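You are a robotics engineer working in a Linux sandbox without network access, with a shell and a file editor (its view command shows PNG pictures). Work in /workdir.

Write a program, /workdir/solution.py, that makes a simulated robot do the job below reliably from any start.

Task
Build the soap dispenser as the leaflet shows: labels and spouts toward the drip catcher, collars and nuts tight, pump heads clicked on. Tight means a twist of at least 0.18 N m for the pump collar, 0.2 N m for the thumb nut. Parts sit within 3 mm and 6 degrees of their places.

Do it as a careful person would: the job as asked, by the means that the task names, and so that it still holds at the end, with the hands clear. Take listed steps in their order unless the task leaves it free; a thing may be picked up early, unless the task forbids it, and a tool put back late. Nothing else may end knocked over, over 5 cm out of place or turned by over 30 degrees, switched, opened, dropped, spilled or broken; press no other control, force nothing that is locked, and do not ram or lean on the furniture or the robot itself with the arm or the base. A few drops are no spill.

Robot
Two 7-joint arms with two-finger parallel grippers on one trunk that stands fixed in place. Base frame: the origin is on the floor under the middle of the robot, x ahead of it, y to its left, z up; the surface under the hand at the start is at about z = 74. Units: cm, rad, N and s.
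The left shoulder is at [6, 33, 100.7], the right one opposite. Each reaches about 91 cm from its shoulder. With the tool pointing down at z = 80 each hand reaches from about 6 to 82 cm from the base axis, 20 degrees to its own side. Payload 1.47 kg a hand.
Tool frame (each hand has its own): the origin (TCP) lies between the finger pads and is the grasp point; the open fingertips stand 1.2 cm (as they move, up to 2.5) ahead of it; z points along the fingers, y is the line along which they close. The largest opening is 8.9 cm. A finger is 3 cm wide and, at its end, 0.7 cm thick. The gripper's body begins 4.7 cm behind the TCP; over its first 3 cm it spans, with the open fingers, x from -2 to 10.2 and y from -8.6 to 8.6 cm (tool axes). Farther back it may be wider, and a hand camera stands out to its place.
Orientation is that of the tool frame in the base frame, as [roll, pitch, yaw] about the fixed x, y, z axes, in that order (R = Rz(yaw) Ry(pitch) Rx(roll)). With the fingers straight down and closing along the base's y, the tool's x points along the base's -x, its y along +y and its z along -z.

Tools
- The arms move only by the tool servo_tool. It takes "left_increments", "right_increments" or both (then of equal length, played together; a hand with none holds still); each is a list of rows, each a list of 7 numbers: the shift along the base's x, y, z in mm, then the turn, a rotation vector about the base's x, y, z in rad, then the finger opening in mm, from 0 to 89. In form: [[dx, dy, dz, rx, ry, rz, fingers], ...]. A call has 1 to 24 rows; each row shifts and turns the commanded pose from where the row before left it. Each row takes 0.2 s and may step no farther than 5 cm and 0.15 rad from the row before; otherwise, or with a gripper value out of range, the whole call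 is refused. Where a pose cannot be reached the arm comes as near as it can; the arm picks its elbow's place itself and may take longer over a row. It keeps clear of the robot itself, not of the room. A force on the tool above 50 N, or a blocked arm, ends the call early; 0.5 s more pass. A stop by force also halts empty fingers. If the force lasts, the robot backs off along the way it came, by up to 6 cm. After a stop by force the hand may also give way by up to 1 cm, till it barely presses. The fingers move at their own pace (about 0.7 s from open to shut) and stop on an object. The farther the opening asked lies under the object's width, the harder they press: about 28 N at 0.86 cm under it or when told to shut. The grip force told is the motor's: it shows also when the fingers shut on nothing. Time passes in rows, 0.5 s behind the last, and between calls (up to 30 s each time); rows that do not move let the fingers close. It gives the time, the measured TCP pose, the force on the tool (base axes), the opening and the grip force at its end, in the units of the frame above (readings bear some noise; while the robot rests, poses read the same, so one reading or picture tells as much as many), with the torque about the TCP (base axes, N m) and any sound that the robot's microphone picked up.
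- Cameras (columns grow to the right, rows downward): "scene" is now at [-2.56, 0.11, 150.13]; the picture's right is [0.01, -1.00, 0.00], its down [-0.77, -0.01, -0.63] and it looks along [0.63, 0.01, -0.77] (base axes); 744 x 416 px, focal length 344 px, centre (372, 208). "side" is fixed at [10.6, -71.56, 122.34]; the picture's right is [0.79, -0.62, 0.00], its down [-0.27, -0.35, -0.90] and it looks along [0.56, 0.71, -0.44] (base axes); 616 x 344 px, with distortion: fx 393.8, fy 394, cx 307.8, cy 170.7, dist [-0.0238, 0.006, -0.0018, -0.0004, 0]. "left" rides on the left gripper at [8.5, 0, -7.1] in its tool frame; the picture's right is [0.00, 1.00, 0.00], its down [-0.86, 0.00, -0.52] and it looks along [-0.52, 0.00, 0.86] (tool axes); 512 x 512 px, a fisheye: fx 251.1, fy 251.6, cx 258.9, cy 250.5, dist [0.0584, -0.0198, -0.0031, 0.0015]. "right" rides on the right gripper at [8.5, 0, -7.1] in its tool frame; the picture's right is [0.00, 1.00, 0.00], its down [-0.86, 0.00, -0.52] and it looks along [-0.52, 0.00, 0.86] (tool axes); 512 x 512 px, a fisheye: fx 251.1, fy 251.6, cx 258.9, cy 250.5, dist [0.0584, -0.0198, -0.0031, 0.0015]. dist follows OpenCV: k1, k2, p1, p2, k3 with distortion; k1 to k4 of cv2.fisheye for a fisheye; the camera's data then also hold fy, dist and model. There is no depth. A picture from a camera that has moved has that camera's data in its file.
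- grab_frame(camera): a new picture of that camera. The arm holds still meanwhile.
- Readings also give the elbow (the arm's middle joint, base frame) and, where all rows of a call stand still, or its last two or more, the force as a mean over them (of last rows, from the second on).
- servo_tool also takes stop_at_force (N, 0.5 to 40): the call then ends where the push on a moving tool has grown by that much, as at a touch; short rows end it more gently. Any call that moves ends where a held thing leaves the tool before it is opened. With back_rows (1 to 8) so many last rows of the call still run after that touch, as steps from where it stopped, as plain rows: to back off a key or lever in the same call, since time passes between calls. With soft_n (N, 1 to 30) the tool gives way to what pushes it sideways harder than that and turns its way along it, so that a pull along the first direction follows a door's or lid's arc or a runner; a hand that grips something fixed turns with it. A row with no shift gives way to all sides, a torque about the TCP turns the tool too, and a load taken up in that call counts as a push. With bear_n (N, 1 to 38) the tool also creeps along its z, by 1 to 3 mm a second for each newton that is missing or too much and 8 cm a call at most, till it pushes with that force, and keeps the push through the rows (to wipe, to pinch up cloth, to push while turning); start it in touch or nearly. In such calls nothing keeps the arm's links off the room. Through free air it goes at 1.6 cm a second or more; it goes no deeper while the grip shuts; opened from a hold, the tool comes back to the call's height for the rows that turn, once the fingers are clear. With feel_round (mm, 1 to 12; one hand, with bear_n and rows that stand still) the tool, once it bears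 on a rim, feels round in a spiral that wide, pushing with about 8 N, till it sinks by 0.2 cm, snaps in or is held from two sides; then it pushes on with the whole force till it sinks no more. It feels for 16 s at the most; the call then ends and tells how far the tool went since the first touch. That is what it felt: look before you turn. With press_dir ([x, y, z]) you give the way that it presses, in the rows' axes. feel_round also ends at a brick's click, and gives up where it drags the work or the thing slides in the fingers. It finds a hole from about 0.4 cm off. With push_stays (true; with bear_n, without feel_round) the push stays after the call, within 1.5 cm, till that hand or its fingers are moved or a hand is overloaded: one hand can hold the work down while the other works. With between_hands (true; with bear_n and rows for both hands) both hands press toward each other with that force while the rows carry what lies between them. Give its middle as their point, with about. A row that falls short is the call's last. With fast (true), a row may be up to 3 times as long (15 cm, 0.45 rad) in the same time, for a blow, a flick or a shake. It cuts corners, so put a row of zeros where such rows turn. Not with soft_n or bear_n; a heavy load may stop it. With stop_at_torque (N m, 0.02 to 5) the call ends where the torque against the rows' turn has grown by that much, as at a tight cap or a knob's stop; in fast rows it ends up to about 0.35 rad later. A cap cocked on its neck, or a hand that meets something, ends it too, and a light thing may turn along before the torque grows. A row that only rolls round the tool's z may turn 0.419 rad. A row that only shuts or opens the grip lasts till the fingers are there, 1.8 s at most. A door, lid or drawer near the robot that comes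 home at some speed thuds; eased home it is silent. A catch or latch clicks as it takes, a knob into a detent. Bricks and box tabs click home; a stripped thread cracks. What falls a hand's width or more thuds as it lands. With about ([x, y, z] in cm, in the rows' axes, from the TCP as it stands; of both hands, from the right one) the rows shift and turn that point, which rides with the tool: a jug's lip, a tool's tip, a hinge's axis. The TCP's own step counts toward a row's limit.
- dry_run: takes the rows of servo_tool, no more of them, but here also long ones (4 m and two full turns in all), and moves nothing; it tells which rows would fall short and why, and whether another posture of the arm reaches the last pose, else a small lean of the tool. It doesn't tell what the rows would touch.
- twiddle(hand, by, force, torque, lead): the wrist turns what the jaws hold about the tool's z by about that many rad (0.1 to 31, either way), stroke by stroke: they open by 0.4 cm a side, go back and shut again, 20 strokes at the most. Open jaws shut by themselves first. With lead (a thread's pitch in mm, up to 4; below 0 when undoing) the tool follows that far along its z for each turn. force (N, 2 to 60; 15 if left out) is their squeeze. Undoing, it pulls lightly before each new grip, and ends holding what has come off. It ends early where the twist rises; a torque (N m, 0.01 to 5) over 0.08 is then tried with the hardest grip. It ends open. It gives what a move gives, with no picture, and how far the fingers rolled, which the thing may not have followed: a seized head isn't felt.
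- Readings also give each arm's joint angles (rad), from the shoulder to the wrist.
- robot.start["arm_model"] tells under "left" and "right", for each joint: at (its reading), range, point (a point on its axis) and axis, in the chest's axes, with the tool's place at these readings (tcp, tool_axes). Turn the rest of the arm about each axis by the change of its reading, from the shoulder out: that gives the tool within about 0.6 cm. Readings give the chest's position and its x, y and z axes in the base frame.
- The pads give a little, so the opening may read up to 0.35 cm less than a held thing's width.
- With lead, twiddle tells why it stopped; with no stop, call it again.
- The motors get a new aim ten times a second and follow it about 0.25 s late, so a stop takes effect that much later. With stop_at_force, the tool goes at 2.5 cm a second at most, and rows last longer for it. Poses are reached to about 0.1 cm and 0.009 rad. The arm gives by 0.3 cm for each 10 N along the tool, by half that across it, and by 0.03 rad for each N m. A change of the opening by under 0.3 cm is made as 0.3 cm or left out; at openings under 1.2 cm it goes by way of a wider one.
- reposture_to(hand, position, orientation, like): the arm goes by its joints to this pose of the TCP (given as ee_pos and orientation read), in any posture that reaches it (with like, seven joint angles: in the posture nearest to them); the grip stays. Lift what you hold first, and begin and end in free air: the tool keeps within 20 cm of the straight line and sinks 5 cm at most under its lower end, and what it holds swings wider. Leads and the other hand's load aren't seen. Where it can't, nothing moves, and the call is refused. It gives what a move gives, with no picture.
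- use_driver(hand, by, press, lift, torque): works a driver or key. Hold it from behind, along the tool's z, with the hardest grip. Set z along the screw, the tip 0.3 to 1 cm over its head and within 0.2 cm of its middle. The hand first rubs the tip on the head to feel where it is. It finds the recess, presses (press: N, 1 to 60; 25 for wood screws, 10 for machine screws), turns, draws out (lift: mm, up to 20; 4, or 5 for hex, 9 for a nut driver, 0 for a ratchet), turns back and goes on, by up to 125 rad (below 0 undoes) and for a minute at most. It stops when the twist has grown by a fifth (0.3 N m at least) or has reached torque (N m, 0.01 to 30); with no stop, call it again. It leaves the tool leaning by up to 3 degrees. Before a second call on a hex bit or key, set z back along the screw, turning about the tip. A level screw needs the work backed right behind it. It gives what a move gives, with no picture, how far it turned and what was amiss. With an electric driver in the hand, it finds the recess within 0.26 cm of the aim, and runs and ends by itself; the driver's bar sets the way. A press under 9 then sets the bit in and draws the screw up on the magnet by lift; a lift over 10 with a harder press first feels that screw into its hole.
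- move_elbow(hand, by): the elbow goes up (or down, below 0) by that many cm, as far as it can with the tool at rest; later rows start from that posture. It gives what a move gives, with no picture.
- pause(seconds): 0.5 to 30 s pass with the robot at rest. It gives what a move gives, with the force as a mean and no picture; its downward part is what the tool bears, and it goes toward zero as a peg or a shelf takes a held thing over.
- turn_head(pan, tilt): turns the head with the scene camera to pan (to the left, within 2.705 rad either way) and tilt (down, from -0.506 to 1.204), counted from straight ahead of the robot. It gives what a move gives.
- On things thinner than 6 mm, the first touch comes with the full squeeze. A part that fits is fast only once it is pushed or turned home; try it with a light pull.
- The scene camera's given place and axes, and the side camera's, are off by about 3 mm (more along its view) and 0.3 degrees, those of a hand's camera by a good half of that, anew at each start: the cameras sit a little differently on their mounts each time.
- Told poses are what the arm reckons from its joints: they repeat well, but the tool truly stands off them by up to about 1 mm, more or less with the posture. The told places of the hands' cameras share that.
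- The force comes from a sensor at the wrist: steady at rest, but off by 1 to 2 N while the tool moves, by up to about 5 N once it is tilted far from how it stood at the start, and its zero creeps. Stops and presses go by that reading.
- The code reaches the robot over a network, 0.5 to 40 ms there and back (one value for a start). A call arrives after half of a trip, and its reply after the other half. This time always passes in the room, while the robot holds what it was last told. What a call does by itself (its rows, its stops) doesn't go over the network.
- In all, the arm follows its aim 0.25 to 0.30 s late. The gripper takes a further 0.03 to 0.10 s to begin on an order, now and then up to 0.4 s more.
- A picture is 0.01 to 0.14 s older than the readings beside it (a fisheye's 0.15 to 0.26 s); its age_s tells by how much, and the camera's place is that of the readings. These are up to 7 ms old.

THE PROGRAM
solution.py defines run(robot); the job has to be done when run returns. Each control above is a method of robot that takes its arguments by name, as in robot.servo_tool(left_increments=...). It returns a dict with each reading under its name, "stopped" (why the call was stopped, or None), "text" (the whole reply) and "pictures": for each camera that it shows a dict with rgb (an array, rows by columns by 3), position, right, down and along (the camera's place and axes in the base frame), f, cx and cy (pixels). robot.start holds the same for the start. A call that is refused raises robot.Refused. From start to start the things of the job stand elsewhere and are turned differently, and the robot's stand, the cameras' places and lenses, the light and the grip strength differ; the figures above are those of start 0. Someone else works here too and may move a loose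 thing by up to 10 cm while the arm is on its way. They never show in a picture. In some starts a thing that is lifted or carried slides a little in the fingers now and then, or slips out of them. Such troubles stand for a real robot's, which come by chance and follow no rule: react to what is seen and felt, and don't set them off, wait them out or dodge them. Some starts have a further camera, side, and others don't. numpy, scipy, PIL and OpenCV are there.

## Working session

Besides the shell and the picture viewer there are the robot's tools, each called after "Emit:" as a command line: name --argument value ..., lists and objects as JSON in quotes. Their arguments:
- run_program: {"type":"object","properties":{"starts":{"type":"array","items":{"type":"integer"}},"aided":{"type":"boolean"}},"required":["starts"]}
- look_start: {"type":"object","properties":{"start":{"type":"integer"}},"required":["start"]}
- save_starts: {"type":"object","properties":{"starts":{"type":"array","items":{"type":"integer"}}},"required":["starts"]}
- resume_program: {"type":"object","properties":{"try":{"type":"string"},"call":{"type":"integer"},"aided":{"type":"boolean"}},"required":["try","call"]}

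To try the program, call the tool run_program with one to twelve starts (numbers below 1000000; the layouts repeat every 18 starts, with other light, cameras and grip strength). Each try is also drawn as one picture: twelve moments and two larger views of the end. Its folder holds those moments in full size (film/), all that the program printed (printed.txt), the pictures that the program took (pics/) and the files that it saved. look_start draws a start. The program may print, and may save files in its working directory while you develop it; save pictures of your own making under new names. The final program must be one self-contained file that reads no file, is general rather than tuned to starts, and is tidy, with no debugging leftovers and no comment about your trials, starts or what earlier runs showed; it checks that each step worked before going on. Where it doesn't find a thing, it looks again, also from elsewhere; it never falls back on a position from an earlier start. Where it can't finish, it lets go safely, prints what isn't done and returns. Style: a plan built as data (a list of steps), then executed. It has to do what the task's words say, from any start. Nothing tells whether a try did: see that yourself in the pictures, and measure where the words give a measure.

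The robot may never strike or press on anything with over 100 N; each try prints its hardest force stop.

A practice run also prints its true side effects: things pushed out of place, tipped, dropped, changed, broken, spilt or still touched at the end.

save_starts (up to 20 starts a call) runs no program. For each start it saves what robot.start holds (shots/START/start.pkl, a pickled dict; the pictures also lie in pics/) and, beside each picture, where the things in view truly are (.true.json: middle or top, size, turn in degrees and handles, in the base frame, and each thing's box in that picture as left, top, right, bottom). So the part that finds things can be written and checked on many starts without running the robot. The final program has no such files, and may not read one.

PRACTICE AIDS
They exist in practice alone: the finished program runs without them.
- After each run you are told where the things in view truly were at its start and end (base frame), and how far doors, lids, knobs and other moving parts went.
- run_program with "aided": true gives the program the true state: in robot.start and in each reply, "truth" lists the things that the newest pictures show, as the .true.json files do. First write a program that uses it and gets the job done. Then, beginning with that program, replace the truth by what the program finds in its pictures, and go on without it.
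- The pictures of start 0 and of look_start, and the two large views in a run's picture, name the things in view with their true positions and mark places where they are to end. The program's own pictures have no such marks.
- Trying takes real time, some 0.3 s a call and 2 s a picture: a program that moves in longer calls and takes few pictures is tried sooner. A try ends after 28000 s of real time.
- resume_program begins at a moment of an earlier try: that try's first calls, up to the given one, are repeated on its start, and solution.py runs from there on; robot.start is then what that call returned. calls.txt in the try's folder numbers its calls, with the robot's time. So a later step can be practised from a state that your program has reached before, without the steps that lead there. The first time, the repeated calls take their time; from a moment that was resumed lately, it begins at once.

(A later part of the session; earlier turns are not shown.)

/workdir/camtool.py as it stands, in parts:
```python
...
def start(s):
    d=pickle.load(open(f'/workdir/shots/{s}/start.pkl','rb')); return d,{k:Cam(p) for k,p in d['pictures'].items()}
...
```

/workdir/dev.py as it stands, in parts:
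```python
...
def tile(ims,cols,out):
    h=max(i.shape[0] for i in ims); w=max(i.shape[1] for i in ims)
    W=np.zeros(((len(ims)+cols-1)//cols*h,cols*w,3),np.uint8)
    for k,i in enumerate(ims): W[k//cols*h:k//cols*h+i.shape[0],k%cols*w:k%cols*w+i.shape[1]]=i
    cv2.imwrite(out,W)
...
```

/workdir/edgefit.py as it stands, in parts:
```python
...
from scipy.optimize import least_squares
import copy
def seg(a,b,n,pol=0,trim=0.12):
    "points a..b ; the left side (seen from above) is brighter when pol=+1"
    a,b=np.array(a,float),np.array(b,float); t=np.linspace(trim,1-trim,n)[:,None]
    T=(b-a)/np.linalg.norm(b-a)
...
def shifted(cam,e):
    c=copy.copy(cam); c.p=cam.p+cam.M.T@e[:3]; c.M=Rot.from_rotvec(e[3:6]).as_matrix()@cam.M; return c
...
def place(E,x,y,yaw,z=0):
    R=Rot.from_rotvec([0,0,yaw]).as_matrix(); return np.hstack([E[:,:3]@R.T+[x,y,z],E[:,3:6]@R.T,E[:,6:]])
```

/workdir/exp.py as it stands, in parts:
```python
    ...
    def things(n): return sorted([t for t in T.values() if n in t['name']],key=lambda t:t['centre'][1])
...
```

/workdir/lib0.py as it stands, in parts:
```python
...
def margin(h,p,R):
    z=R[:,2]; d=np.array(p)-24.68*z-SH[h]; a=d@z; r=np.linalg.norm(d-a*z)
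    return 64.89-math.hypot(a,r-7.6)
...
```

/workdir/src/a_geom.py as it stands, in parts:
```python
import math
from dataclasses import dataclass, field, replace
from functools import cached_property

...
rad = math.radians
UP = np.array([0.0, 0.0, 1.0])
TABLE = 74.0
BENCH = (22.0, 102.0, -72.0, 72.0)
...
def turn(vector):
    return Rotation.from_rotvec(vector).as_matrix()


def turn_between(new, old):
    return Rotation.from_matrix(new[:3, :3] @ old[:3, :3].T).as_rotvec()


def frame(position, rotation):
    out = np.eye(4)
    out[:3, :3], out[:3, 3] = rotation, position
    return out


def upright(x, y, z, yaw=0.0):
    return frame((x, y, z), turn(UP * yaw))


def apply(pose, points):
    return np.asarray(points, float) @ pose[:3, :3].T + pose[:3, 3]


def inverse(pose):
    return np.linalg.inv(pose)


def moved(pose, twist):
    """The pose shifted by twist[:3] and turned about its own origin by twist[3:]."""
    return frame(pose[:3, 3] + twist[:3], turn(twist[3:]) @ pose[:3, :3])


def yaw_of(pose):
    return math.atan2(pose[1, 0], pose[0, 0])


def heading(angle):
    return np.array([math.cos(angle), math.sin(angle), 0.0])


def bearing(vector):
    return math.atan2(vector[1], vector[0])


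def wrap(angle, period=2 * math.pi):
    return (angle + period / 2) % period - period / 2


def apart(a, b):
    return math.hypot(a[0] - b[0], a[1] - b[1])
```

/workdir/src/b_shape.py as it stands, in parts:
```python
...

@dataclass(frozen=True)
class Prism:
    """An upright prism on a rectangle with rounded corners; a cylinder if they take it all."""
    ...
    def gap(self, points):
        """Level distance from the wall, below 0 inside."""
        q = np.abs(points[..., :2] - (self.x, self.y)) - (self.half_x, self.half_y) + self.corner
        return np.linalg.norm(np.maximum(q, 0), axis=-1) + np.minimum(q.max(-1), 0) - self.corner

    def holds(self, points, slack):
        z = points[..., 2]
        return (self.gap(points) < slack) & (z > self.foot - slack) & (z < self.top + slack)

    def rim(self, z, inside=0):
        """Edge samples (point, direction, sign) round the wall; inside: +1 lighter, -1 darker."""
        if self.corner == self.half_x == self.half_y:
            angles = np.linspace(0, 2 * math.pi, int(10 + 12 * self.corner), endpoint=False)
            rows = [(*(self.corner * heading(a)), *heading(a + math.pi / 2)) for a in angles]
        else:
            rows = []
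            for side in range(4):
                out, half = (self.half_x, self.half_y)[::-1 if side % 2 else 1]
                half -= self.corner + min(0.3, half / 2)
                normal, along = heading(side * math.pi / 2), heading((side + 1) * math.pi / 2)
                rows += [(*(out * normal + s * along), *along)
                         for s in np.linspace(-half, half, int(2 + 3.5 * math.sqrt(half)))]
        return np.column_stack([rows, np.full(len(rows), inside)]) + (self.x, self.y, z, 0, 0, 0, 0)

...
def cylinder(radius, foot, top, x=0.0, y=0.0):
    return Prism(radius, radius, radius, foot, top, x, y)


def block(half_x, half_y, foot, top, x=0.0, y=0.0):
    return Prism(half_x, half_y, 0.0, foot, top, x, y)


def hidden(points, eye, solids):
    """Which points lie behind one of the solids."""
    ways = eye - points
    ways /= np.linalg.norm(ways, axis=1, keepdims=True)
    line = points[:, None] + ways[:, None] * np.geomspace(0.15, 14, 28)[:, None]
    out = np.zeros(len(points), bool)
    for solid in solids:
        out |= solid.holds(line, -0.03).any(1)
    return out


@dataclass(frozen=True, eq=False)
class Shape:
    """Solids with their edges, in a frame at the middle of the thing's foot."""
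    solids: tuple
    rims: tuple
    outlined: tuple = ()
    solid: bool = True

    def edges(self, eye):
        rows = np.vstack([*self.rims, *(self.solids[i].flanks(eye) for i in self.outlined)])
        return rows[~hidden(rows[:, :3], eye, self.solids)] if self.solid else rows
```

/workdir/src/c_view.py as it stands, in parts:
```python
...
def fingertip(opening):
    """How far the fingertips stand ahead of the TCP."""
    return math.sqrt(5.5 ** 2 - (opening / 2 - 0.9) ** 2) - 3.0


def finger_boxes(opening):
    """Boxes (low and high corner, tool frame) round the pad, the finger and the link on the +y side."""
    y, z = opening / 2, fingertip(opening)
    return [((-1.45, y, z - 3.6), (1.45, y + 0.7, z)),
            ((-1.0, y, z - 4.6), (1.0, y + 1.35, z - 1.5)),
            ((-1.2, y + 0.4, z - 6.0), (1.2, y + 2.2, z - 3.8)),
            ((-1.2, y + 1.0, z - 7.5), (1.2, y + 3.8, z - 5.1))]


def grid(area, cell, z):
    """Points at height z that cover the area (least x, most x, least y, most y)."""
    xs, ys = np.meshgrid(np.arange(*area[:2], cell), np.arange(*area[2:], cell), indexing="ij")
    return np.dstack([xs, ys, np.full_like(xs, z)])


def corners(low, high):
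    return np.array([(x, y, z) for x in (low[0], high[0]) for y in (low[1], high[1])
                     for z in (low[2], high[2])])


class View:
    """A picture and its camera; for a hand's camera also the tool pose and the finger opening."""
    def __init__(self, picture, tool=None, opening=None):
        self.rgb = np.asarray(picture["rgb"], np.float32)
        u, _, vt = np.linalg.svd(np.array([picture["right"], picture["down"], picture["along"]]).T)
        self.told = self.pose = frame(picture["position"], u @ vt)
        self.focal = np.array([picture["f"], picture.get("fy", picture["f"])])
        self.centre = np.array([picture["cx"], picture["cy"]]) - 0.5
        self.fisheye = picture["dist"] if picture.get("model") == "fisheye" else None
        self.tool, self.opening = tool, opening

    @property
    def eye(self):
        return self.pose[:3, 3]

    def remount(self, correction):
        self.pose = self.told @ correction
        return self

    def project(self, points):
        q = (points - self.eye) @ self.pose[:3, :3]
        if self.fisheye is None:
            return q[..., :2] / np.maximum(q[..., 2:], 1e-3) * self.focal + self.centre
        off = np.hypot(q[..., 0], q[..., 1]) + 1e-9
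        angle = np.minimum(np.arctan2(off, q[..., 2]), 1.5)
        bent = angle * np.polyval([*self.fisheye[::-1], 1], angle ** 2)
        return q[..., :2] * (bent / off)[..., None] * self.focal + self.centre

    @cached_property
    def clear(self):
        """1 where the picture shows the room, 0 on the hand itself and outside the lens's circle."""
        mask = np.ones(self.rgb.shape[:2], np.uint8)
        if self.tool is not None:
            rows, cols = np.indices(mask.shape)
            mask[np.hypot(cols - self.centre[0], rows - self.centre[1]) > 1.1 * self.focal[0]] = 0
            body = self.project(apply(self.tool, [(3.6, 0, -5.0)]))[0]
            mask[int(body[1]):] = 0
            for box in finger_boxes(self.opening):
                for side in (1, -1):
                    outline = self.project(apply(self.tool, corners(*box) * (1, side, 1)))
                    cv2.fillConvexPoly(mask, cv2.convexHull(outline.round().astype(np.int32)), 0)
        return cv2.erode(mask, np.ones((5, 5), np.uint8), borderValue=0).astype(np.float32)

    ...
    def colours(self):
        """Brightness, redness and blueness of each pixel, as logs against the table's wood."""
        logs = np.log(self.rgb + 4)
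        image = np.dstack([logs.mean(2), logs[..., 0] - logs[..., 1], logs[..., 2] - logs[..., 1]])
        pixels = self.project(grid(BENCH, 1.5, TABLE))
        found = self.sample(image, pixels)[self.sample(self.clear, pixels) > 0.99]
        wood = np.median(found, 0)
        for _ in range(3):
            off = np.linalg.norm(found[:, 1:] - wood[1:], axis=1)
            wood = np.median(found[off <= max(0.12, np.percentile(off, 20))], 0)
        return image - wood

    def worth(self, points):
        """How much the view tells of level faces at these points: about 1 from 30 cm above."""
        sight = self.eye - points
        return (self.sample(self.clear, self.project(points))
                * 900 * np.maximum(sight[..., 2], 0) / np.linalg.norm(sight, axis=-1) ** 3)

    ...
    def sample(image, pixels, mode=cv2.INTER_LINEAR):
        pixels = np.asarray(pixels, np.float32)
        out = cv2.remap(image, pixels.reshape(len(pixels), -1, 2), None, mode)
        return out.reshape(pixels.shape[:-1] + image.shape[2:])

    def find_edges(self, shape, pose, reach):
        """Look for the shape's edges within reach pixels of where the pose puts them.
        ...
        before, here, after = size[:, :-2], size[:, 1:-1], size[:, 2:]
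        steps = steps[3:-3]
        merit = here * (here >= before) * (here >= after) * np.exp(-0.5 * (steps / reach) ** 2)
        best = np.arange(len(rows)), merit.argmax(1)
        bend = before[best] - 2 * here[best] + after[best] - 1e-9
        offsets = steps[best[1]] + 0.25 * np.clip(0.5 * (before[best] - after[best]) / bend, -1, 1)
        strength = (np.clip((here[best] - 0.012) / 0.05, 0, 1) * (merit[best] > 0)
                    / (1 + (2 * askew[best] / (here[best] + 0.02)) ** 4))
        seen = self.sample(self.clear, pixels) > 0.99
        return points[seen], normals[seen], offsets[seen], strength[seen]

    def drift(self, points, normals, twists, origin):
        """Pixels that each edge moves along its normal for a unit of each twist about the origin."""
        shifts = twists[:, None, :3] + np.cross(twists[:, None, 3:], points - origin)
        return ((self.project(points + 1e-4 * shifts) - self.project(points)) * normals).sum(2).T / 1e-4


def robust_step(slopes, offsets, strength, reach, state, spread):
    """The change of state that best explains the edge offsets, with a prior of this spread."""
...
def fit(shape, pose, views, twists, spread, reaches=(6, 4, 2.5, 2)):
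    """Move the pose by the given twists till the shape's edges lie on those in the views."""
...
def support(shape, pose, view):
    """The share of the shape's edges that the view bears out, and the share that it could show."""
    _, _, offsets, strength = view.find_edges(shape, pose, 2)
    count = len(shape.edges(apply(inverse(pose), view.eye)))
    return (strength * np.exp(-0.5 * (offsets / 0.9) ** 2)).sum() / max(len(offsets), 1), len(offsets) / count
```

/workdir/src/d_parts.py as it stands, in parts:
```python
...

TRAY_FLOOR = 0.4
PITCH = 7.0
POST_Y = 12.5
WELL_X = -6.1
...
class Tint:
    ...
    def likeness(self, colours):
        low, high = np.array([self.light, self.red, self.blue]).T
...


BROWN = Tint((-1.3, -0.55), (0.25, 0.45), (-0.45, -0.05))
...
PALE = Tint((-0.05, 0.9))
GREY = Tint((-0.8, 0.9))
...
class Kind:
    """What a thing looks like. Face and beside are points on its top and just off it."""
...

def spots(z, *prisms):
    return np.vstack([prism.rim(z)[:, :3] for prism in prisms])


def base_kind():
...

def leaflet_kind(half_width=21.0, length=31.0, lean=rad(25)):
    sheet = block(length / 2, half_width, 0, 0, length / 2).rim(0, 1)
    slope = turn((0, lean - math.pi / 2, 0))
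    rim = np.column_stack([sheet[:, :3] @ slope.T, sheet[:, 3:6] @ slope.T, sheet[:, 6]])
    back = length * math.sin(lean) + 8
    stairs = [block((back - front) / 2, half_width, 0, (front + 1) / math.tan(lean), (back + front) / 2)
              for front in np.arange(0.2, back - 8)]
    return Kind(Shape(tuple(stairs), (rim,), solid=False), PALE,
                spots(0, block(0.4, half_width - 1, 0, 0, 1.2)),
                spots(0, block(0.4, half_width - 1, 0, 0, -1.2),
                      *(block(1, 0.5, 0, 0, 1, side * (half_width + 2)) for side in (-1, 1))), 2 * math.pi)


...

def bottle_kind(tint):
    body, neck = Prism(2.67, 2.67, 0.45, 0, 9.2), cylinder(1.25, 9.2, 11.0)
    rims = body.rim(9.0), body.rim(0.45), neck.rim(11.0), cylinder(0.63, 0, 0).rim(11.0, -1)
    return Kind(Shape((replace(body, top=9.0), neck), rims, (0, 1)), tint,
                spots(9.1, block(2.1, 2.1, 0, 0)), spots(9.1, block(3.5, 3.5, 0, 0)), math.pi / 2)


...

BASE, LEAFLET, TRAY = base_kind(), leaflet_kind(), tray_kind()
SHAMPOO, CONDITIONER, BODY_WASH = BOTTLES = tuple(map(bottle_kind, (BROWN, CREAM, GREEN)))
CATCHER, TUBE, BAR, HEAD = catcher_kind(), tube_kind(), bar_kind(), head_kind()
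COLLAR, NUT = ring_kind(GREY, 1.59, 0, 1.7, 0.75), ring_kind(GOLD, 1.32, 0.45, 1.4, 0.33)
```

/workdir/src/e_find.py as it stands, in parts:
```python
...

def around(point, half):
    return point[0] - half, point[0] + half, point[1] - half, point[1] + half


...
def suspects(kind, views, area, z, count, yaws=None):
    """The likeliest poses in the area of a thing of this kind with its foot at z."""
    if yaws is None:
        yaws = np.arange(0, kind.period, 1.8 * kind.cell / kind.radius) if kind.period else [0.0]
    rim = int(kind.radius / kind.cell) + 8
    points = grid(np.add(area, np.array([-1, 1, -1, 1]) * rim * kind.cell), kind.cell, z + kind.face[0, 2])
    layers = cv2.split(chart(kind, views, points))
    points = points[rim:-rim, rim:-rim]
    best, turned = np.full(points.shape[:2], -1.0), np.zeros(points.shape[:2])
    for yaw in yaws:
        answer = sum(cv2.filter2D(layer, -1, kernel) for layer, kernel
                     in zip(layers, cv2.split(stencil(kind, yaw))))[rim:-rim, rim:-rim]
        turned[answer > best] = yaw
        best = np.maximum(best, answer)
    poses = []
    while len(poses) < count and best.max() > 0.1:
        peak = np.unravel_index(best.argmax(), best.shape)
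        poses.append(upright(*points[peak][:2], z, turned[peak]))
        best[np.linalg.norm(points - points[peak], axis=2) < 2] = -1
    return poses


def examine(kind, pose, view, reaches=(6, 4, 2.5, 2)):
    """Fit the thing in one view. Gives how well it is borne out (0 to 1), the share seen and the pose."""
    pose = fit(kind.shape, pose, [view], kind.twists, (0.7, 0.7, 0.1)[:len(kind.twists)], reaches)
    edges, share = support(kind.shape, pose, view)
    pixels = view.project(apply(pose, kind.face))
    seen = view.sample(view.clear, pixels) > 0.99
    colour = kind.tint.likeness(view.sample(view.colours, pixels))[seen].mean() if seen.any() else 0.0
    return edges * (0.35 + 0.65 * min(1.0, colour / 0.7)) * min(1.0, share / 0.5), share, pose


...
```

```bash
cd /workdir; python - <<'EOF'
p='src/a_geom.py'; s=open(p).read()
s=s.replace('import math\nfrom dataclasses import dataclass, field, replace\nfrom functools import cached_property','import copy\nimport math\nfrom dataclasses import dataclass, replace\nfrom functools import cache, cached_property')
s=s.replace('''def yaw_of(pose):''','''def shifted(poses, shift):
    out = np.array(poses)
    out[..., :3, 3] += shift
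    return out


def yaw_of(pose):''')
s=s.replace('''def apart(a, b):
    return math.hypot(a[0] - b[0], a[1] - b[1])''','''def apart(a, b):
    """The level distance between two poses."""
    return math.hypot(*(a[:2, 3] - b[:2, 3]))''')
open(p,'w').write(s)

p='src/b_shape.py'; s=open(p).read()
s=s.replace('''    def rim(self, z, inside=0):''','''    def distance(self, points, margin):
        """How near the nearest point comes to the prism, widened by the margin."""
        level = self.gap(points) - margin
        height = np.maximum(self.foot - points[:, 2], points[:, 2] - self.top)
        return (np.hypot(np.maximum(level, 0), np.maximum(height, 0))
                + np.minimum(np.maximum(level, height), 0)).min()

    def skin(self):
        points = box_points((-self.half_x, -self.half_y, self.foot), (self.half_x, self.half_y, self.top), 1.4)
        if self.corner == self.half_x:
            points[:, :2] /= np.maximum(np.hypot(*points[:, :2].T) / self.corner, 1)[:, None]
        return points + (self.x, self.y, 0)

    def rim(self, z, inside=0):''')
s=s.replace('''@dataclass(frozen=True)
class Prism:''','''def box_points(low, high, spacing):
    """Points all over the faces of a box."""
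    axes = [np.linspace(a, b, math.ceil((b - a) / spacing) + 1) for a, b in zip(low, high)]
    points = np.stack(np.meshgrid(*axes), -1).reshape(-1, 3)
    return points[((points == low) | (points == high)).any(1)]


@dataclass(frozen=True)
class Prism:''')
old=s[s.index('def hidden('):s.index('@dataclass(frozen=True, eq=False)')]
s=s.replace(old,'''def hidden(points, eye, solids):
    """Which points lie behind one of the solids."""
    ways = (eye - points)[..., None, :]
    steps = np.r_[np.geomspace(0.15, 2, 10), np.arange(2.6, 22, 0.7)][:, None]
    line = points[..., None, :] + ways * np.minimum(steps / np.linalg.norm(ways, axis=-1, keepdims=True), 1)
    out = np.zeros(points.shape[:-1], bool)
    for solid in solids:
        out |= solid.holds(line, -0.03).any(-1)
    return out


''')
s=s.replace('''    solid: bool = True

''','''    opaque: bool = True

    @cached_property
    def skin(self):
        return np.vstack([solid.skin() for solid in self.solids])

    @cached_property
    def radius(self):
        return np.hypot(*self.skin[:, :2].T).max()

    @cached_property
    def height(self):
        return self.skin[:, 2].max()

''').replace('if self.solid else','if self.opaque else')
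open(p,'w').write(s)

p='src/c_view.py'; s=open(p).read()
s=s.replace('''        self.tool, self.opening = tool, opening
''','''        self.tool, self.screens = tool, ()
        self.clear = self.room_mask(opening)
        self.colours = self.relative_colours()
''')
s=s.replace('''    def project(self, points):''','''    def past(self, screens):
        """The same view, blind wherever one of these (pose, solids) stands in the way."""
        twin = copy.copy(self)
        twin.screens = screens
        return twin

    def project(self, points):''')
s=s.replace('''    @cached_property
    def clear(self):''','''    def room_mask(self, opening):''').replace('finger_boxes(self.opening)','finger_boxes(opening)')
s=s.replace('''    @cached_property
    def colours(self):''','''    def relative_colours(self):''')
s=s.replace('''    def worth(self, points):''','''    def sees(self, points):
        seen = self.sample(self.clear, self.project(points)) > 0.99
        for pose, solids in self.screens:
            back = inverse(pose)
            seen &= ~hidden(apply(back, points), apply(back, self.eye), solids)
        return seen

    def worth(self, points):''')
s=s.replace("        seen = self.sample(self.clear, pixels) > 0.99\n        return points[seen]","        seen = self.sees(points)\n        return points[seen]")
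s=s.replace("found = self.sample(image, pixels)[self.sample(self.clear, pixels) > 0.99]","found = self.sample(image, self.project(bench))[self.sees(bench)]").replace("pixels = self.project(grid(BENCH, 1.5, TABLE))","bench = grid(BENCH, 1.5, TABLE)")
open(p,'w').write(s)

p='src/d_parts.py'; s=open(p).read()
old=s[s.index('    @property\n    def radius'):s.index('def spots(')]
s=s.replace('\n'+old,'\n\n')
old=s[s.index('def leaflet_kind'):s.index('def bottle_kind')]
s=s.replace(old,'''def leaflet_kind():
    """An A3 sheet that leans back by 30 degrees on its stand."""
    sheet, slope = block(14.9, 21.0, 0, 0, 14.9).rim(0, 1), turn((0, -rad(60), 0))
    rim = np.column_stack([sheet[:, :3] @ slope.T + 0.55 * UP, sheet[:, 3:6] @ slope.T, sheet[:, 6]])
    stairs = [block((20 - front) / 2, 21.3, 0, (front + 2) * math.sqrt(3), (20 + front) / 2)
              for front in np.arange(-0.5, 14, 1.5)]
    beside = block(0.4, 20, 0, 0, -1.2), block(1, 0.5, 0, 0, 1, -23), block(1, 0.5, 0, 0, 1, 23)
    return Kind(Shape(tuple(stairs), (rim,), opaque=False), PALE,
                spots(0.55, block(0.4, 20, 0, 0, 1.2)), spots(0.55, *beside), 2 * math.pi)


def tray_kind():
    walls = [block(0.15, 13, 0, 1.4, x) for x in (-9.85, 9.85)]
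    walls += [block(10, 0.15, 0, 1.4, 0, y) for y in (-12.85, 12.85)]
    shape = Shape((block(10, 13, 0, TRAY_FLOOR), *walls), (Prism(9.72, 12.72, 1, 0, 0).rim(1.4, -1),))
    return Kind(shape, GREY, spots(1, block(9, 12, 0, 0)), spots(1, block(11, 14, 0, 0)), math.pi)


def rack_kind():
    """The tubes' rack is never searched for: it stands where they do."""
    shape = Shape((block(1.6, 8.0, 0, 5.3), block(3.1, 8.3, 0, 0.6)), ())
    return Kind(shape, BROWN, np.zeros((0, 3)), np.zeros((0, 3)), math.pi)


''')
s=s.replace("BASE, LEAFLET, TRAY = base_kind(), leaflet_kind(), tray_kind()","BASE, LEAFLET, TRAY, RACK = base_kind(), leaflet_kind(), tray_kind(), rack_kind()")
s=s.replace("TRAY_FLOOR = 0.4\n","TRAY_FLOOR = 0.4\nRACK_FLOOR = 0.6\n")
s=s.replace('''Prism(2.67, 2.67, 0.45, 0, 9.2), cylinder(1.25, 9.2, 11.0)''','''Prism(2.67, 2.67, 0.45, 0, 9.0), cylinder(1.25, 9.0, 11.0)''').replace("Shape((replace(body, top=9.0), neck), rims","Shape((body, neck), rims")
open(p,'w').write(s)

p='src/e_find.py'; s=open(p).read()
s=s.replace('kind.radius','kind.shape.radius')
s=s.replace('''def around(point, half):
    return point[0] - half, point[0] + half, point[1] - half, point[1] + half''','''def around(pose, half):
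    x, y = pose[:2, 3]
    return x - half, x + half, y - half, y + half''')
old=s[s.index('def examine('):]
s=s.replace(old,'''def merit(kind, pose, view):
    """How well the view bears out a thing of this kind at the pose (0 to 1), and the share seen."""
    edges, share = support(kind.shape, pose, view)
    face = apply(pose, kind.face)
    colours = view.sample(view.colours, view.project(face))[view.sees(face)]
    colour = kind.tint.likeness(colours).mean() if len(colours) else 1.0
    return edges * (0.35 + 0.65 * min(1.0, colour / 0.7)) * min(1.0, share / 0.25), share


def examine(kind, pose, view):
    """Fit a standing thing in one view; gives the merit, the share seen and the pose."""
    pose = fit(kind.shape, pose, [view], kind.twists, (0.7, 0.7, 0.1)[:len(kind.twists)])
    return *merit(kind, pose, view), pose


def label_votes(kind, pose, view):
    """For each side of a bottle, a quarter turn apart from -x on: above 0 if it shows the label."""
    votes = np.zeros(4)
    for side in range(4):
        facing = pose @ upright(0, 0, 0, side * math.pi / 2)
        label, below = (apply(facing, [(-2.7, y, z) for y in np.linspace(-1.3, 1.3, 5) for z in heights])
                        for heights in ((4.2, 5.0, 6.0, 6.8), (1.4, 2.0, 2.5)))
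        sight = apply(inverse(facing), view.eye) - (-2.7, 0, 5)
        square = -sight[0] / np.linalg.norm(sight)
        pixels = square * view.focal[0] / np.linalg.norm(sight)
        if square > 0.22 and pixels > 1.3 and view.sees(label).mean() > 0.7 and view.sees(below).mean() > 0.7:
            inner, outer = (np.median(view.sample(view.colours, view.project(p))[view.sees(p), 0])
                            for p in (label, below))
            contrast = (inner - outer) * (-1 if kind is CONDITIONER else 1)
            votes[side] = np.clip((contrast - 0.4) / 0.25, -1, 1) * min(1.0, pixels / 2.5, square / 0.4)
    return votes


def calibrate(pose, views):
    """Fit the base and both hand cameras' mounts together; views are (hand, view) pairs."""
    twists, shape = BASE.twists, BASE.shape
    spread = np.r_[3, 3, 0.1, np.tile([0.15] * 3 + [0.003] * 3, 2), np.full(3 * len(views), 0.03)]
    state = np.zeros(len(spread))
    mounts = {"left": slice(3, 9), "right": slice(9, 15)}
    for reach in (6, 4, 3, 2, 2):
        now, rows = moved(pose, state[:3] @ twists), []
        for i, (hand, view) in enumerate(views):
            own = slice(15 + 3 * i, 18 + 3 * i)
            view.remount(moved(np.eye(4), state[mounts[hand]] + np.r_[state[own], 0, 0, 0]))
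            points, normals, offsets, strength = view.find_edges(shape, now, reach)
            slopes = np.zeros((len(points), len(state)))
            slopes[:, :3] = view.drift(points, normals, twists, now[:3, 3])
            slopes[:, mounts[hand]] = -view.drift(points, normals, np.kron(np.eye(2), view.pose[:3, :3].T), view.eye)
            slopes[:, own] = slopes[:, mounts[hand]][:, :3]
            rows.append((slopes, offsets, strength))
        state += robust_step(*map(np.concatenate, zip(*rows)), reach, state, spread)
    return moved(pose, state[:3] @ twists), {hand: moved(np.eye(4), state[at]) for hand, at in mounts.items()}
''')
open(p,'w').write(s)
EOF
cat > src/f_hand.py <<'EOF'


# ---------------------------------------------------------------- the hands

HANDS = ("left", "right")
SIDE = {"left": 1, "right": -1}
SHOULDER = {hand: np.array([6.0, 33.0 * SIDE[hand], 100.7]) for hand in HANDS}
FINGERS_DOWN = np.diag([1.0, -1.0, -1.0])
WIDE_OPEN = 8.9
LEAST_REACH = 0.7


def tool_pose(state):
    """From x, y, z, the heading of the camera's side, and the fingers' lean that way and to its left."""
    x, y, z, yaw, ahead, aside = state
    return frame((x, y, z), turn(UP * yaw) @ turn((aside, -ahead, 0)) @ FINGERS_DOWN)


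def tool_state(pose, near):
    """The inverse of tool_pose, with the heading wound up to lie nearest to the given one."""
    lean = math.acos(np.clip(-pose[2, 2], -1, 1)) * heading(bearing(pose[:3, 2]))
    yaw = near + wrap(yaw_of(turn(np.cross(UP, lean)) @ pose[:3, :3]) - near)
    return np.array([*pose[:3, 3], yaw, lean @ heading(yaw), lean @ heading(yaw + math.pi / 2)])


def outward(hand, point):
    return bearing(np.subtract(point[:2], SHOULDER[hand][:2]))


def easy_heading(hand, point):
    """The heading that leaves the wrist the most room to roll either way."""
    return outward(hand, point) - SIDE[hand] * rad(20)


def spare_reach(hand, poses):
    axis = poses[..., :3, 2]
    flange = poses[..., :3, 3] - 24.68 * axis - SHOULDER[hand]
    along = (flange * axis).sum(-1)
    return 64.89 - np.hypot(along, np.linalg.norm(flange - along[..., None] * axis, axis=-1) - 7.6)


def strain(hand, poses):
    """What these poses cost the arm in stretch, roll and a straight wrist; infinite if out of reach."""
    x, y, z = np.moveaxis(poses[..., :3, 3] - SHOULDER[hand], -1, 0)
    way, out = np.arctan2(y, x), np.hypot(x, y)
    roll = wrap(np.arctan2(poses[..., 0, 1], -poses[..., 1, 1]) - way + SIDE[hand] * rad(20))
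    lean = np.arcsin(np.clip((poses[..., 0, 2] * x + poses[..., 1, 2] * y) / out, -1, 1))
    aside = np.abs(poses[..., 1, 2] * x - poses[..., 0, 2] * y) / out
    wrist = out + 1j * z + (24.68j - 7.6) * np.exp(1j * lean)
    span = np.abs(wrist)
    bend = np.angle(wrist) - np.arccos(np.clip((344 + span ** 2) / (70.2 * span), -1, 1)) + rad(77) - lean
    spare = spare_reach(hand, poses)
    cost = ((roll / 2.2) ** 4 + 0.1 * roll ** 2 + 0.3 * np.maximum(2.2 - spare, 0) ** 2
            + 0.8 * np.minimum(np.arctan2(aside + 0.05, bend), 1.4) ** 2 + 3 * aside ** 2)
    return np.where((spare > LEAST_REACH) & (np.abs(roll) < rad(135)) & (span > 17), cost, np.inf)


def drawn_in(hand, pose):
    """The pose, brought toward the shoulder as far as the arm needs."""
    while spare_reach(hand, pose) < LEAST_REACH:
        pose = shifted(pose, -0.2 * heading(outward(hand, pose[:3, 3])))
    return pose


def leaned_out(hand, pose):
    """The pose, leaned about its TCP as far as the arm needs to reach it."""
    swing = np.cross(heading(outward(hand, pose[:3, 3])), UP)
    for angle in np.radians(np.arange(0, 30, 0.5)):
        leaned = moved(pose, np.r_[0, 0, 0, angle * swing])
        if spare_reach(hand, leaned) >= LEAST_REACH:
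            break
    return drawn_in(hand, leaned)


@cache
def hand_skin(opening):
    """Points all over the fingers, the gripper, its camera and the wrist, in the tool frame."""
    fingers = np.vstack([box_points(*box, 0.8 if i == 0 else 1.2) for i, box in enumerate(finger_boxes(opening))])
    rest = [((-2, -4.5, -7.7), (2, 4.5, -4.7), 1.4), ((-3.8, -5.2, -17), (3.8, 5.2, -7.7), 1.7),
            ((6.3, -2.1, -9.5), (10.3, 2.1, -4.7), 1.4), ((3, -2, -14), (10, 2, -8), 2.0),
            ((-5.5, -5.5, -30), (5.5, 5.5, -17), 3.0)]
    return np.vstack([fingers, fingers * (1, -1, 1), *(box_points(*box) for box in rest)])


HOVER = 7.0


@dataclass(frozen=True)
class Handling:
    """How a part is held and set in its place."""
    width: float               # between the pads
    opening: float             # on the way in and out
    tips: float                # height of the fingertips over the part's foot
    entry: float               # the straight way down to its seat
    slack: float               # how far over its seat it may come to rest
    standoff: float            # how far the hand stands back to see the seat
    turns: tuple = (0,)        # turns of the part that are as good as none (degrees)
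    headings: tuple = (0, 180)
    leans: tuple = (0, 5, 10, 15, 20, 25, 30)
    points: tuple = ((0, 0),)

    def grasp(self, point, yaw, lean):
        back = 1.05 * min(1.0, lean / rad(30))
        tool = tool_pose((*point, self.tips + (1.5 - back) * math.sin(lean), yaw, lean, 0))
        return shifted(tool, -tool[:3, :3] @ (-back, 0, fingertip(self.width)))

    @cached_property
    def grasps(self):
        """Tool poses in the part's frame, and how little each is liked."""
        options = [(point, rad(yaw), rad(lean))
                   for point in self.points for yaw in self.headings for lean in self.leans]
        return (np.array([self.grasp(*option) for option in options]),
                np.array([2 * lean ** 2 + (point[1] / 10) ** 2 for point, _, lean in options]))


ALL_ROUND = tuple(range(0, 360, 15))
HANDLING = {
    CATCHER: Handling(0.3, 2.5, 0.8, 3.0, 0.3, 4.0, (0, 180), (90, 270), (0, 8, 16), ((-1.87, 0), (1.87, 0))),
    **dict.fromkeys(BOTTLES, Handling(2.46, 4.4, 9.5, 3.6, 0.5, 7.0, (0,), tuple(range(0, 360, 10)),
                                      (0, 8, 16, 24, 32, 40, 46, 52))),
    TUBE: Handling(1.38, 3.2, 10.05, 11.0, 0.4, 3.0, ALL_ROUND, ALL_ROUND, (15, 22, 28, 35)),
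    COLLAR: Handling(3.19, 4.5, 0.3, 5.8, 0.55, 4.0, ALL_ROUND, ALL_ROUND),
    BAR: Handling(4.99, 6.3, 0.15, 7.0, 0.5, 3.0, (0, 180), (90, 270), (0, 8, 16, 25),
                  tuple((0, y) for y in (-10, -7, -3.5, 0, 3.5, 7, 10))),
    NUT: Handling(2.48, 4.0, 0.25, 2.4, 0.5, 3.5, ALL_ROUND, ALL_ROUND, (0, 5, 10, 15, 20, 25, 30, 35)),
    HEAD: Handling(2.39, 4.0, 0.5, 2.6, 0.9, 3.5, (0,), (-20, -10, 0, 10, 20)),
}
EOF
cat > src/g_world.py <<'EOF'


# ---------------------------------------------------------------- what stands where

SEEN = 0.55


@dataclass(eq=False)
class Thing:
    name: str
    kind: Kind
    pose: np.ndarray
    loose: bool = True         # still waiting to be built in
    sure: bool = True          # its place is borne out by the last picture that should show it
    faced: bool = False        # a bottle whose label is known to lie on its -x side

    @property
    def radius(self):
        return self.kind.shape.radius


def gaps(points, things):
    """How near the points come to the table and to each solid of the things, up to 3 cm."""
    out = [min(3.0, points[:, 2].min() - TABLE)]
    for thing in things:
        shape, (x, y, z) = thing.kind.shape, thing.pose[:3, 3]
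        near = points[points[:, 2] < z + shape.height + 3]
        near = near[np.hypot(near[:, 0] - x, near[:, 1] - y) < shape.radius + 3]
        if len(near):
            near = (near - (x, y, z)) @ thing.pose[:3, :3]
            out += [min(3.0, solid.distance(near, 0.2)) for solid in shape.solids]
        else:
            out += [3.0] * len(shape.solids)
    return np.array(out)


class World:
    def __init__(self):
        self.things = []

    def others(self, thing):
        return [other for other in self.things if other is not thing]

    def of(self, kind):
        return [thing for thing in self.things if thing.kind is kind]

    def screened(self, view, kind, pose, thing=None):
        """The view of a thing at this pose, blind where the other things stand before it."""
        line = np.linspace(pose[:2, 3], view.eye[:2], 12)
        return view.past([(other.pose, other.kind.shape.solids) for other in self.others(thing)
                          if other.sure and other.kind not in (LEAFLET, TRAY) and np.linalg.norm(
                              line - other.pose[:2, 3], axis=1).min() < other.radius + kind.shape.radius])

    def taken(self, kind, pose, thing=None):
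        """Whether a thing at this pose would stand inside another one."""
        core = apply(pose, np.vstack([kind.shape.skin * (0.7, 0.7, 0.6) + 0.3 * kind.shape.height * UP]))
        others = [other for other in self.others(thing) if other.sure and (kind, other.kind) != (TUBE, RACK)]
        return gaps(core, others)[1:].min(initial=1) < -0.3

    def floor(self, point):
        """The height of what a thing stands on at this point."""
        for tray in self.of(TRAY):
            if tray.kind.shape.solids[0].gap(apply(inverse(tray.pose), point)) < 0:
                return TABLE + TRAY_FLOOR
        return TABLE

    def search(self, kind, views, area, count, thing=None, yaws=None):
        """Free places in the area that show a thing of this kind, the best first."""
        small = kind in (COLLAR, NUT, HEAD)
        z = TABLE + (RACK_FLOOR if kind is TUBE else TRAY_FLOOR if small else 0)
        found = []
        for pose in suspects(kind, views, area, z, count, yaws):
            if small:
                pose[2, 3] = self.floor(pose[:3, 3])
            worth = [view.worth(apply(pose, kind.face)).mean() for view in views]
            tries = [examine(kind, pose, self.screened(views[i], kind, pose, thing))
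                     for i in np.argsort(worth)[::-1][:3] if worth[i] > 0.3 * max(worth)]
            marks = [mark * min(1.0, share / 0.5) for mark, share, _ in tries]
            if tries and not self.taken(kind, tries[np.argmax(marks)][2], thing):
                found.append(((max(marks) + np.mean(marks)) / 2, tries[np.argmax(marks)][2]))
        return [pose for mark, pose in sorted(found, key=lambda f: -f[0]) if mark > SEEN]

    def discover(self, name, kind, count, views, area=BENCH, yaws=None):
        """Add things of this kind till there are so many; tells whether there are."""
        if len(self.of(kind)) < count:
            for pose in self.search(kind, views, area, count + 5, yaws=yaws):
                if len(self.of(kind)) < count and not self.taken(kind, pose):
                    self.things.append(Thing(name, kind, pose, loose=kind in HANDLING))
        return len(self.of(kind)) == count

    def pin(self, thing, view):
        """Refit the thing near where it is thought to be; tells whether the view shows it there."""
        mark, _, pose = examine(thing.kind, thing.pose, self.screened(view, thing.kind, thing.pose, thing))
        if mark > SEEN:
            thing.pose, thing.sure = pose, True
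        return mark > SEEN

    def refind(self, thing, views, area):
        found = self.search(thing.kind, views, area, 6, thing)
        if found:
            thing.pose, thing.faced = found[0], False
        thing.sure = bool(found)
        return thing.sure

    def watch(self, view, besides):
        """Notice loose things that the view should show well and that have been moved."""
        for thing in self.others(besides):
            if thing.loose and view.worth(apply(thing.pose, thing.kind.face)).min() > 0.5:
                mark, share, _ = examine(thing.kind, thing.pose, self.screened(view, thing.kind, thing.pose, thing))
                if share > 0.7 and mark < 0.35:
                    self.refind(thing, [view], around(thing.pose, 12))

    def read_label(self, thing, views):
        """Turn a bottle's frame to its label, if the views tell on which side that is."""
        votes = sum(label_votes(thing.kind, thing.pose, self.screened(view, thing.kind, thing.pose, thing))
                    for view in views)
        second, first = np.sort(np.clip(votes, -1.5, 3))[-2:]
        if first - second > 0.9 and first > -0.2 and second < 0:
            thing.pose = thing.pose @ upright(0, 0, 0, votes.argmax() * math.pi / 2)
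            thing.faced = True
        return thing.faced
EOF
cat > src/h_plan.py <<'EOF'


# ---------------------------------------------------------------- planning

@dataclass(frozen=True, eq=False)
class Leg:
    """One pick and place: the hand, its pose in the part's frame, and where the part goes."""
    cost: float
    hand: str
    grasp: np.ndarray
    goal: np.ndarray
    last: bool


def crowding(tool, rise, opening, things):
    """How tight it is for the hand at this pose and on the way up from it; infinite if it would touch."""
    skin = apply(tool, hand_skin(opening))
    room = gaps(np.vstack([skin + z * UP for z in np.linspace(0, rise, 4)]), things)
    return np.inf if room.min() < 0.05 else (np.maximum(1.2 - room[1:], 0) ** 2).sum()


class Planner:
    """Chooses how to move one thing among the others."""

    def __init__(self, thing, others):
        self.thing, self.others, self.handling = thing, others, HANDLING[thing.kind]
        self.grasps, self.dislike = self.handling.grasps
        self.pick = self.strains(thing.pose[None], HOVER) + self.dislike
        self.pick_room = cache(lambda grasp: self.room(thing.pose, grasp, HOVER))

    def strains(self, poses, rise):
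        """By hand, pose and grasp."""
        tools = poses[:, None] @ self.grasps
        return np.array([np.maximum(strain(hand, tools), strain(hand, shifted(tools, rise * UP)))
                         for hand in HANDS])

    def room(self, pose, grasp, rise):
        return crowding(pose @ self.grasps[grasp], rise, self.handling.opening, self.others)

    def cheapest(self, costs, poses, rise, last):
        best, tried = None, 0
        for index in np.argsort(costs, axis=None):
            hand, pose, grasp = np.unravel_index(index, costs.shape)
            cost = costs[hand, pose, grasp]
            if cost >= (best.cost if best else np.inf) or tried > (60 if best else 600):
                break
            cost += self.pick_room(grasp)
            if cost < (best.cost if best else np.inf):
                cost, tried = cost + self.room(poses[pose], grasp, rise), tried + 1
                if cost < (best.cost if best else np.inf):
                    best = Leg(cost, HANDS[hand], self.grasps[grasp], poses[pose], last)
        return best

    def direct(self, goals):
        swing = np.array([0.05 * wrap(yaw_of(goal) - yaw_of(self.thing.pose)) ** 2 for goal in goals])
        rise = self.handling.entry
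        return self.cheapest(self.pick + self.strains(goals, rise) + swing[:, None], goals, rise, True)

    def free_spots(self):
        """Poses on the open table where the thing could be set down, and what each costs."""
        kind, poses, costs = self.thing.kind, [], []
        outline = kind.shape.skin[kind.shape.skin[:, 2] == 0][::2]
        for x, y, _ in grid((35, 62, -42, 55), 5, 0).reshape(-1, 3):
            for yaw in np.arange(0, math.pi if kind.period == math.pi else 2 * math.pi, math.pi / 6):
                pose = upright(x, y, TABLE, yaw)
                points = apply(pose, outline)
                room = np.array([min(solid.gap(apply(inverse(other.pose), points)).min()
                                     for solid in other.kind.shape.solids[:2])
                                 - (4 if other.kind.shape.height > 4 else 0)
                                 for other in self.others if apart(other.pose, pose) < 12 + other.radius + self.thing.radius]
                                + [points[:, 0].min() - 24])
                if room.min() > 1.5:
                    poses.append(pose)
                    costs.append((np.maximum(5 - room, 0) ** 2).sum() / 10 + 0.02 * apart(pose, self.thing.pose))
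        return np.array(poses).reshape(-1, 4, 4), np.array(costs)

    def aside(self, goals=None):
        """A leg to a free spot; with goals, to one from which a second leg reaches them."""
        poses, costs = self.free_spots()
        if self.thing.kind is TUBE or not len(poses):
            return None
        rest = self.strains(poses, HOVER)
        if goals is not None:
            put = self.strains(goals, self.handling.entry) + self.dislike
            onward = np.full(put.shape, np.inf)
            for index in np.argsort(put, axis=None)[:min(200, np.isfinite(put).sum())]:
                at = np.unravel_index(index, put.shape)
                onward[at] = put[at] + self.room(goals[at[1]], at[2], self.handling.entry)
            costs = costs + (rest + onward.min(1, keepdims=True)).min((0, 2))
        return self.cheapest(self.pick + rest + costs[:, None] + 2, poses, HOVER, False)

    def toward(self, goal):
        """The next leg that brings the thing toward its goal, or None."""
        goals = np.array([goal @ upright(0, 0, 0, rad(angle)) for angle in self.handling.turns])
        legs = [self.direct(goals)]
        if not legs[0] or legs[0].cost > 6:
            legs.append(self.aside(goals))
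        return min(filter(None, legs), key=lambda leg: leg.cost, default=None)


def way_between(hand, start, end):
    """Tool poses about 1.5 cm apart from one tool state to another, all within reach."""
    count = math.ceil(max(np.linalg.norm(end[:3] - start[:3]) / 1.5, np.linalg.norm(end[3:] - start[3:]) / 0.1, 1))
    return [drawn_in(hand, tool_pose(state)) for state in np.linspace(start, end, count + 1)[1:]]


def route(hand, start, end, skin, things):
    """The lowest way up, across and down between two tool states that keeps the skin clear.

    Gives the states at its corners. Near its ends it may pass as close to things as the ends do.
    """
    ends = [(pose, gaps(apply(pose, skin), things)) for pose in map(tool_pose, (start, end))]

    def shortfall(pose):
        need = np.minimum(1.6, np.minimum(*(room + 0.2 * apart(pose, at) for at, room in ends))) - 0.25
        return (need - gaps(apply(pose, skin), things)).max()

    options = []
    for height in np.arange(max(start[2], end[2]), max(start[2], end[2], 109) + 0.1, 2.0):
        for back in (0, 10):
            tops = [np.r_[state[0] - back, state[1], height, state[3:]] for state in (start, end)]
            states = [start, *tops, end]
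            worst = 0.0
            for pose in (p for a, b in zip(states, states[1:]) for p in way_between(hand, a, b)):
                worst = max(worst, shortfall(pose))
                if worst > 0.9:
                    break
            if worst == 0:
                return states[1:]
            options.append((worst, -height, back, states[1:]))
    worst, *_, states = min(options, key=lambda option: option[:3])
    return states if worst <= 0.9 else None
EOF
cat > src/i_arm.py <<'EOF'


# ---------------------------------------------------------------- moving the arms

class Setback(Exception):
    """Something didn't go as meant; the step may be tried again."""


class Dropped(Setback):
    pass


class Arm:
    def __init__(self, robot, hand, readings):
        self.robot, self.hand, self.readings = robot, hand, readings
        self.mount = np.eye(4)
        self.aim, self.opening = self.pose, min(self.width, WIDE_OPEN)

    @property
    def pose(self):
        rotation = Rotation.from_euler("xyz", self.readings[f"{self.hand}_orientation"]).as_matrix()
        return frame(self.readings[f"{self.hand}_ee_pos"], rotation)

    @property
    def width(self):
        return self.readings[f"{self.hand}_grip_width"]

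    @property
    def state(self):
        roll = SIDE[self.hand] * self.readings[f"{self.hand}_joint angles"][6]
        return tool_state(self.aim, outward(self.hand, self.aim[:3, 3]) + roll)

    def note(self, reply):
        self.readings.update({key: value for key, value in reply.items() if key != "pictures"})
        return reply

    def play(self, poses, **options):
        """Play one row for each pose. Tells whether a touch that was asked for ended them."""
        self.heard = ""
        while poses:
            batch, poses = poses[:24], poses[24:]
            rows = [[*map(float, 10 * (new[:3, 3] - old[:3, 3])), *map(float, turn_between(new, old)),
                     10.0 * self.opening] for old, new in zip([self.aim, *batch], batch)]
            reply = self.note(self.robot.servo_tool(**{f"{self.hand}_increments": rows}, **options))
            self.heard += str(reply.get("heard", ""))
            short = "out of reach" in reply["text"]
            self.aim = self.pose if reply["stopped"] or short or "bear_n" in options else batch[-1]
            if "left the tool" in str(reply["stopped"]):
                raise Dropped("it slipped out of the fingers")
            if "as much as was asked" in str(reply["stopped"]):
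                return True
            if reply["stopped"] or short:
                raise Setback(reply["stopped"] or "the arm fell short")
        return False

    def follow(self, states, pace=3.5):
        """Go straight from each tool state to the next, easing in and out, and come to rest."""
        poses, state = [], self.state
        for end in states:
            span = max(np.linalg.norm(end[:3] - state[:3]) / pace, np.abs(end[3:] - state[3:]).sum() / 0.13)
            if span > 1e-3:
                steps = np.ones(math.ceil(span) + 1)
                steps[[0, -1]] = 0.5
                poses += [drawn_in(self.hand, tool_pose(state + share * (end - state)))
                          for share in np.cumsum(steps) / steps.sum()]
                poses.append(poses[-1])
            state = end
        poses += 2 * (poses[-1:] or [self.aim])
        self.play(subdivided(self.aim, poses))
        if np.linalg.norm(self.pose[:3, 3] - self.aim[:3, 3]) < 0.3:
            self.aim = blend(self.aim, self.pose, 0.35)

    def glide(self, *poses, pace=2.5):
        self.follow([tool_state(pose, self.state[3]) for pose in poses], pace)

    def rise(self, height, pace=2.5):
        self.glide(shifted(self.aim, height * UP), pace=pace)

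    def lower(self, goal, force, beyond=0.0):
        """Go gently to the goal and so far beyond, unless touching. Gives how far over the goal it ended."""
        way = max(self.aim[2, 3] - goal[2, 3], 0.1)
        left = np.r_[np.arange(way - 0.5, 1.0, -0.5), np.arange(min(way, 1.0), -beyond, -0.15), -beyond]
        self.play([shifted(blend(goal, self.aim, max(z, 0) / way), min(z, 0) * UP) for z in left],
                  stop_at_force=force)
        return self.pose[2, 3] - goal[2, 3]

    def press(self, force, rows=6, **options):
        self.play([self.aim] * rows, bear_n=force, press_dir=[0, 0, -1], **options)

    def grip(self, opening):
        self.opening = opening
        self.play([self.aim] * 3)

    def twiddle(self, **options):
        """Gives how far the fingers rolled and why they stopped."""
        reply = self.note(self.robot.twiddle(hand=self.hand, **options))
        self.aim, self.opening = self.pose, self.width
        return float(reply.get("fingers rolled", 0)), reply["stopped"] or ""

    def look(self):
        picture = self.robot.grab_frame(camera=self.hand)["pictures"][self.hand]
        return View(picture, self.pose, self.width).remount(self.mount)


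def blend(first, second, share):
    return moved(first, share * np.r_[second[:3, 3] - first[:3, 3], turn_between(second, first)])


def subdivided(start, poses):
    """The poses, with more between them wherever a step is too long for one row."""
    out = []
    for old, new in zip([start, *poses], poses):
        count = math.ceil(max(np.linalg.norm(new[:3, 3] - old[:3, 3]) / 4.8,
                              np.linalg.norm(turn_between(new, old)) / 0.145, 1))
        out += [blend(old, new, k / count) for k in range(1, count)] + [new]
    return out
EOF
```

```text
(no output)
```

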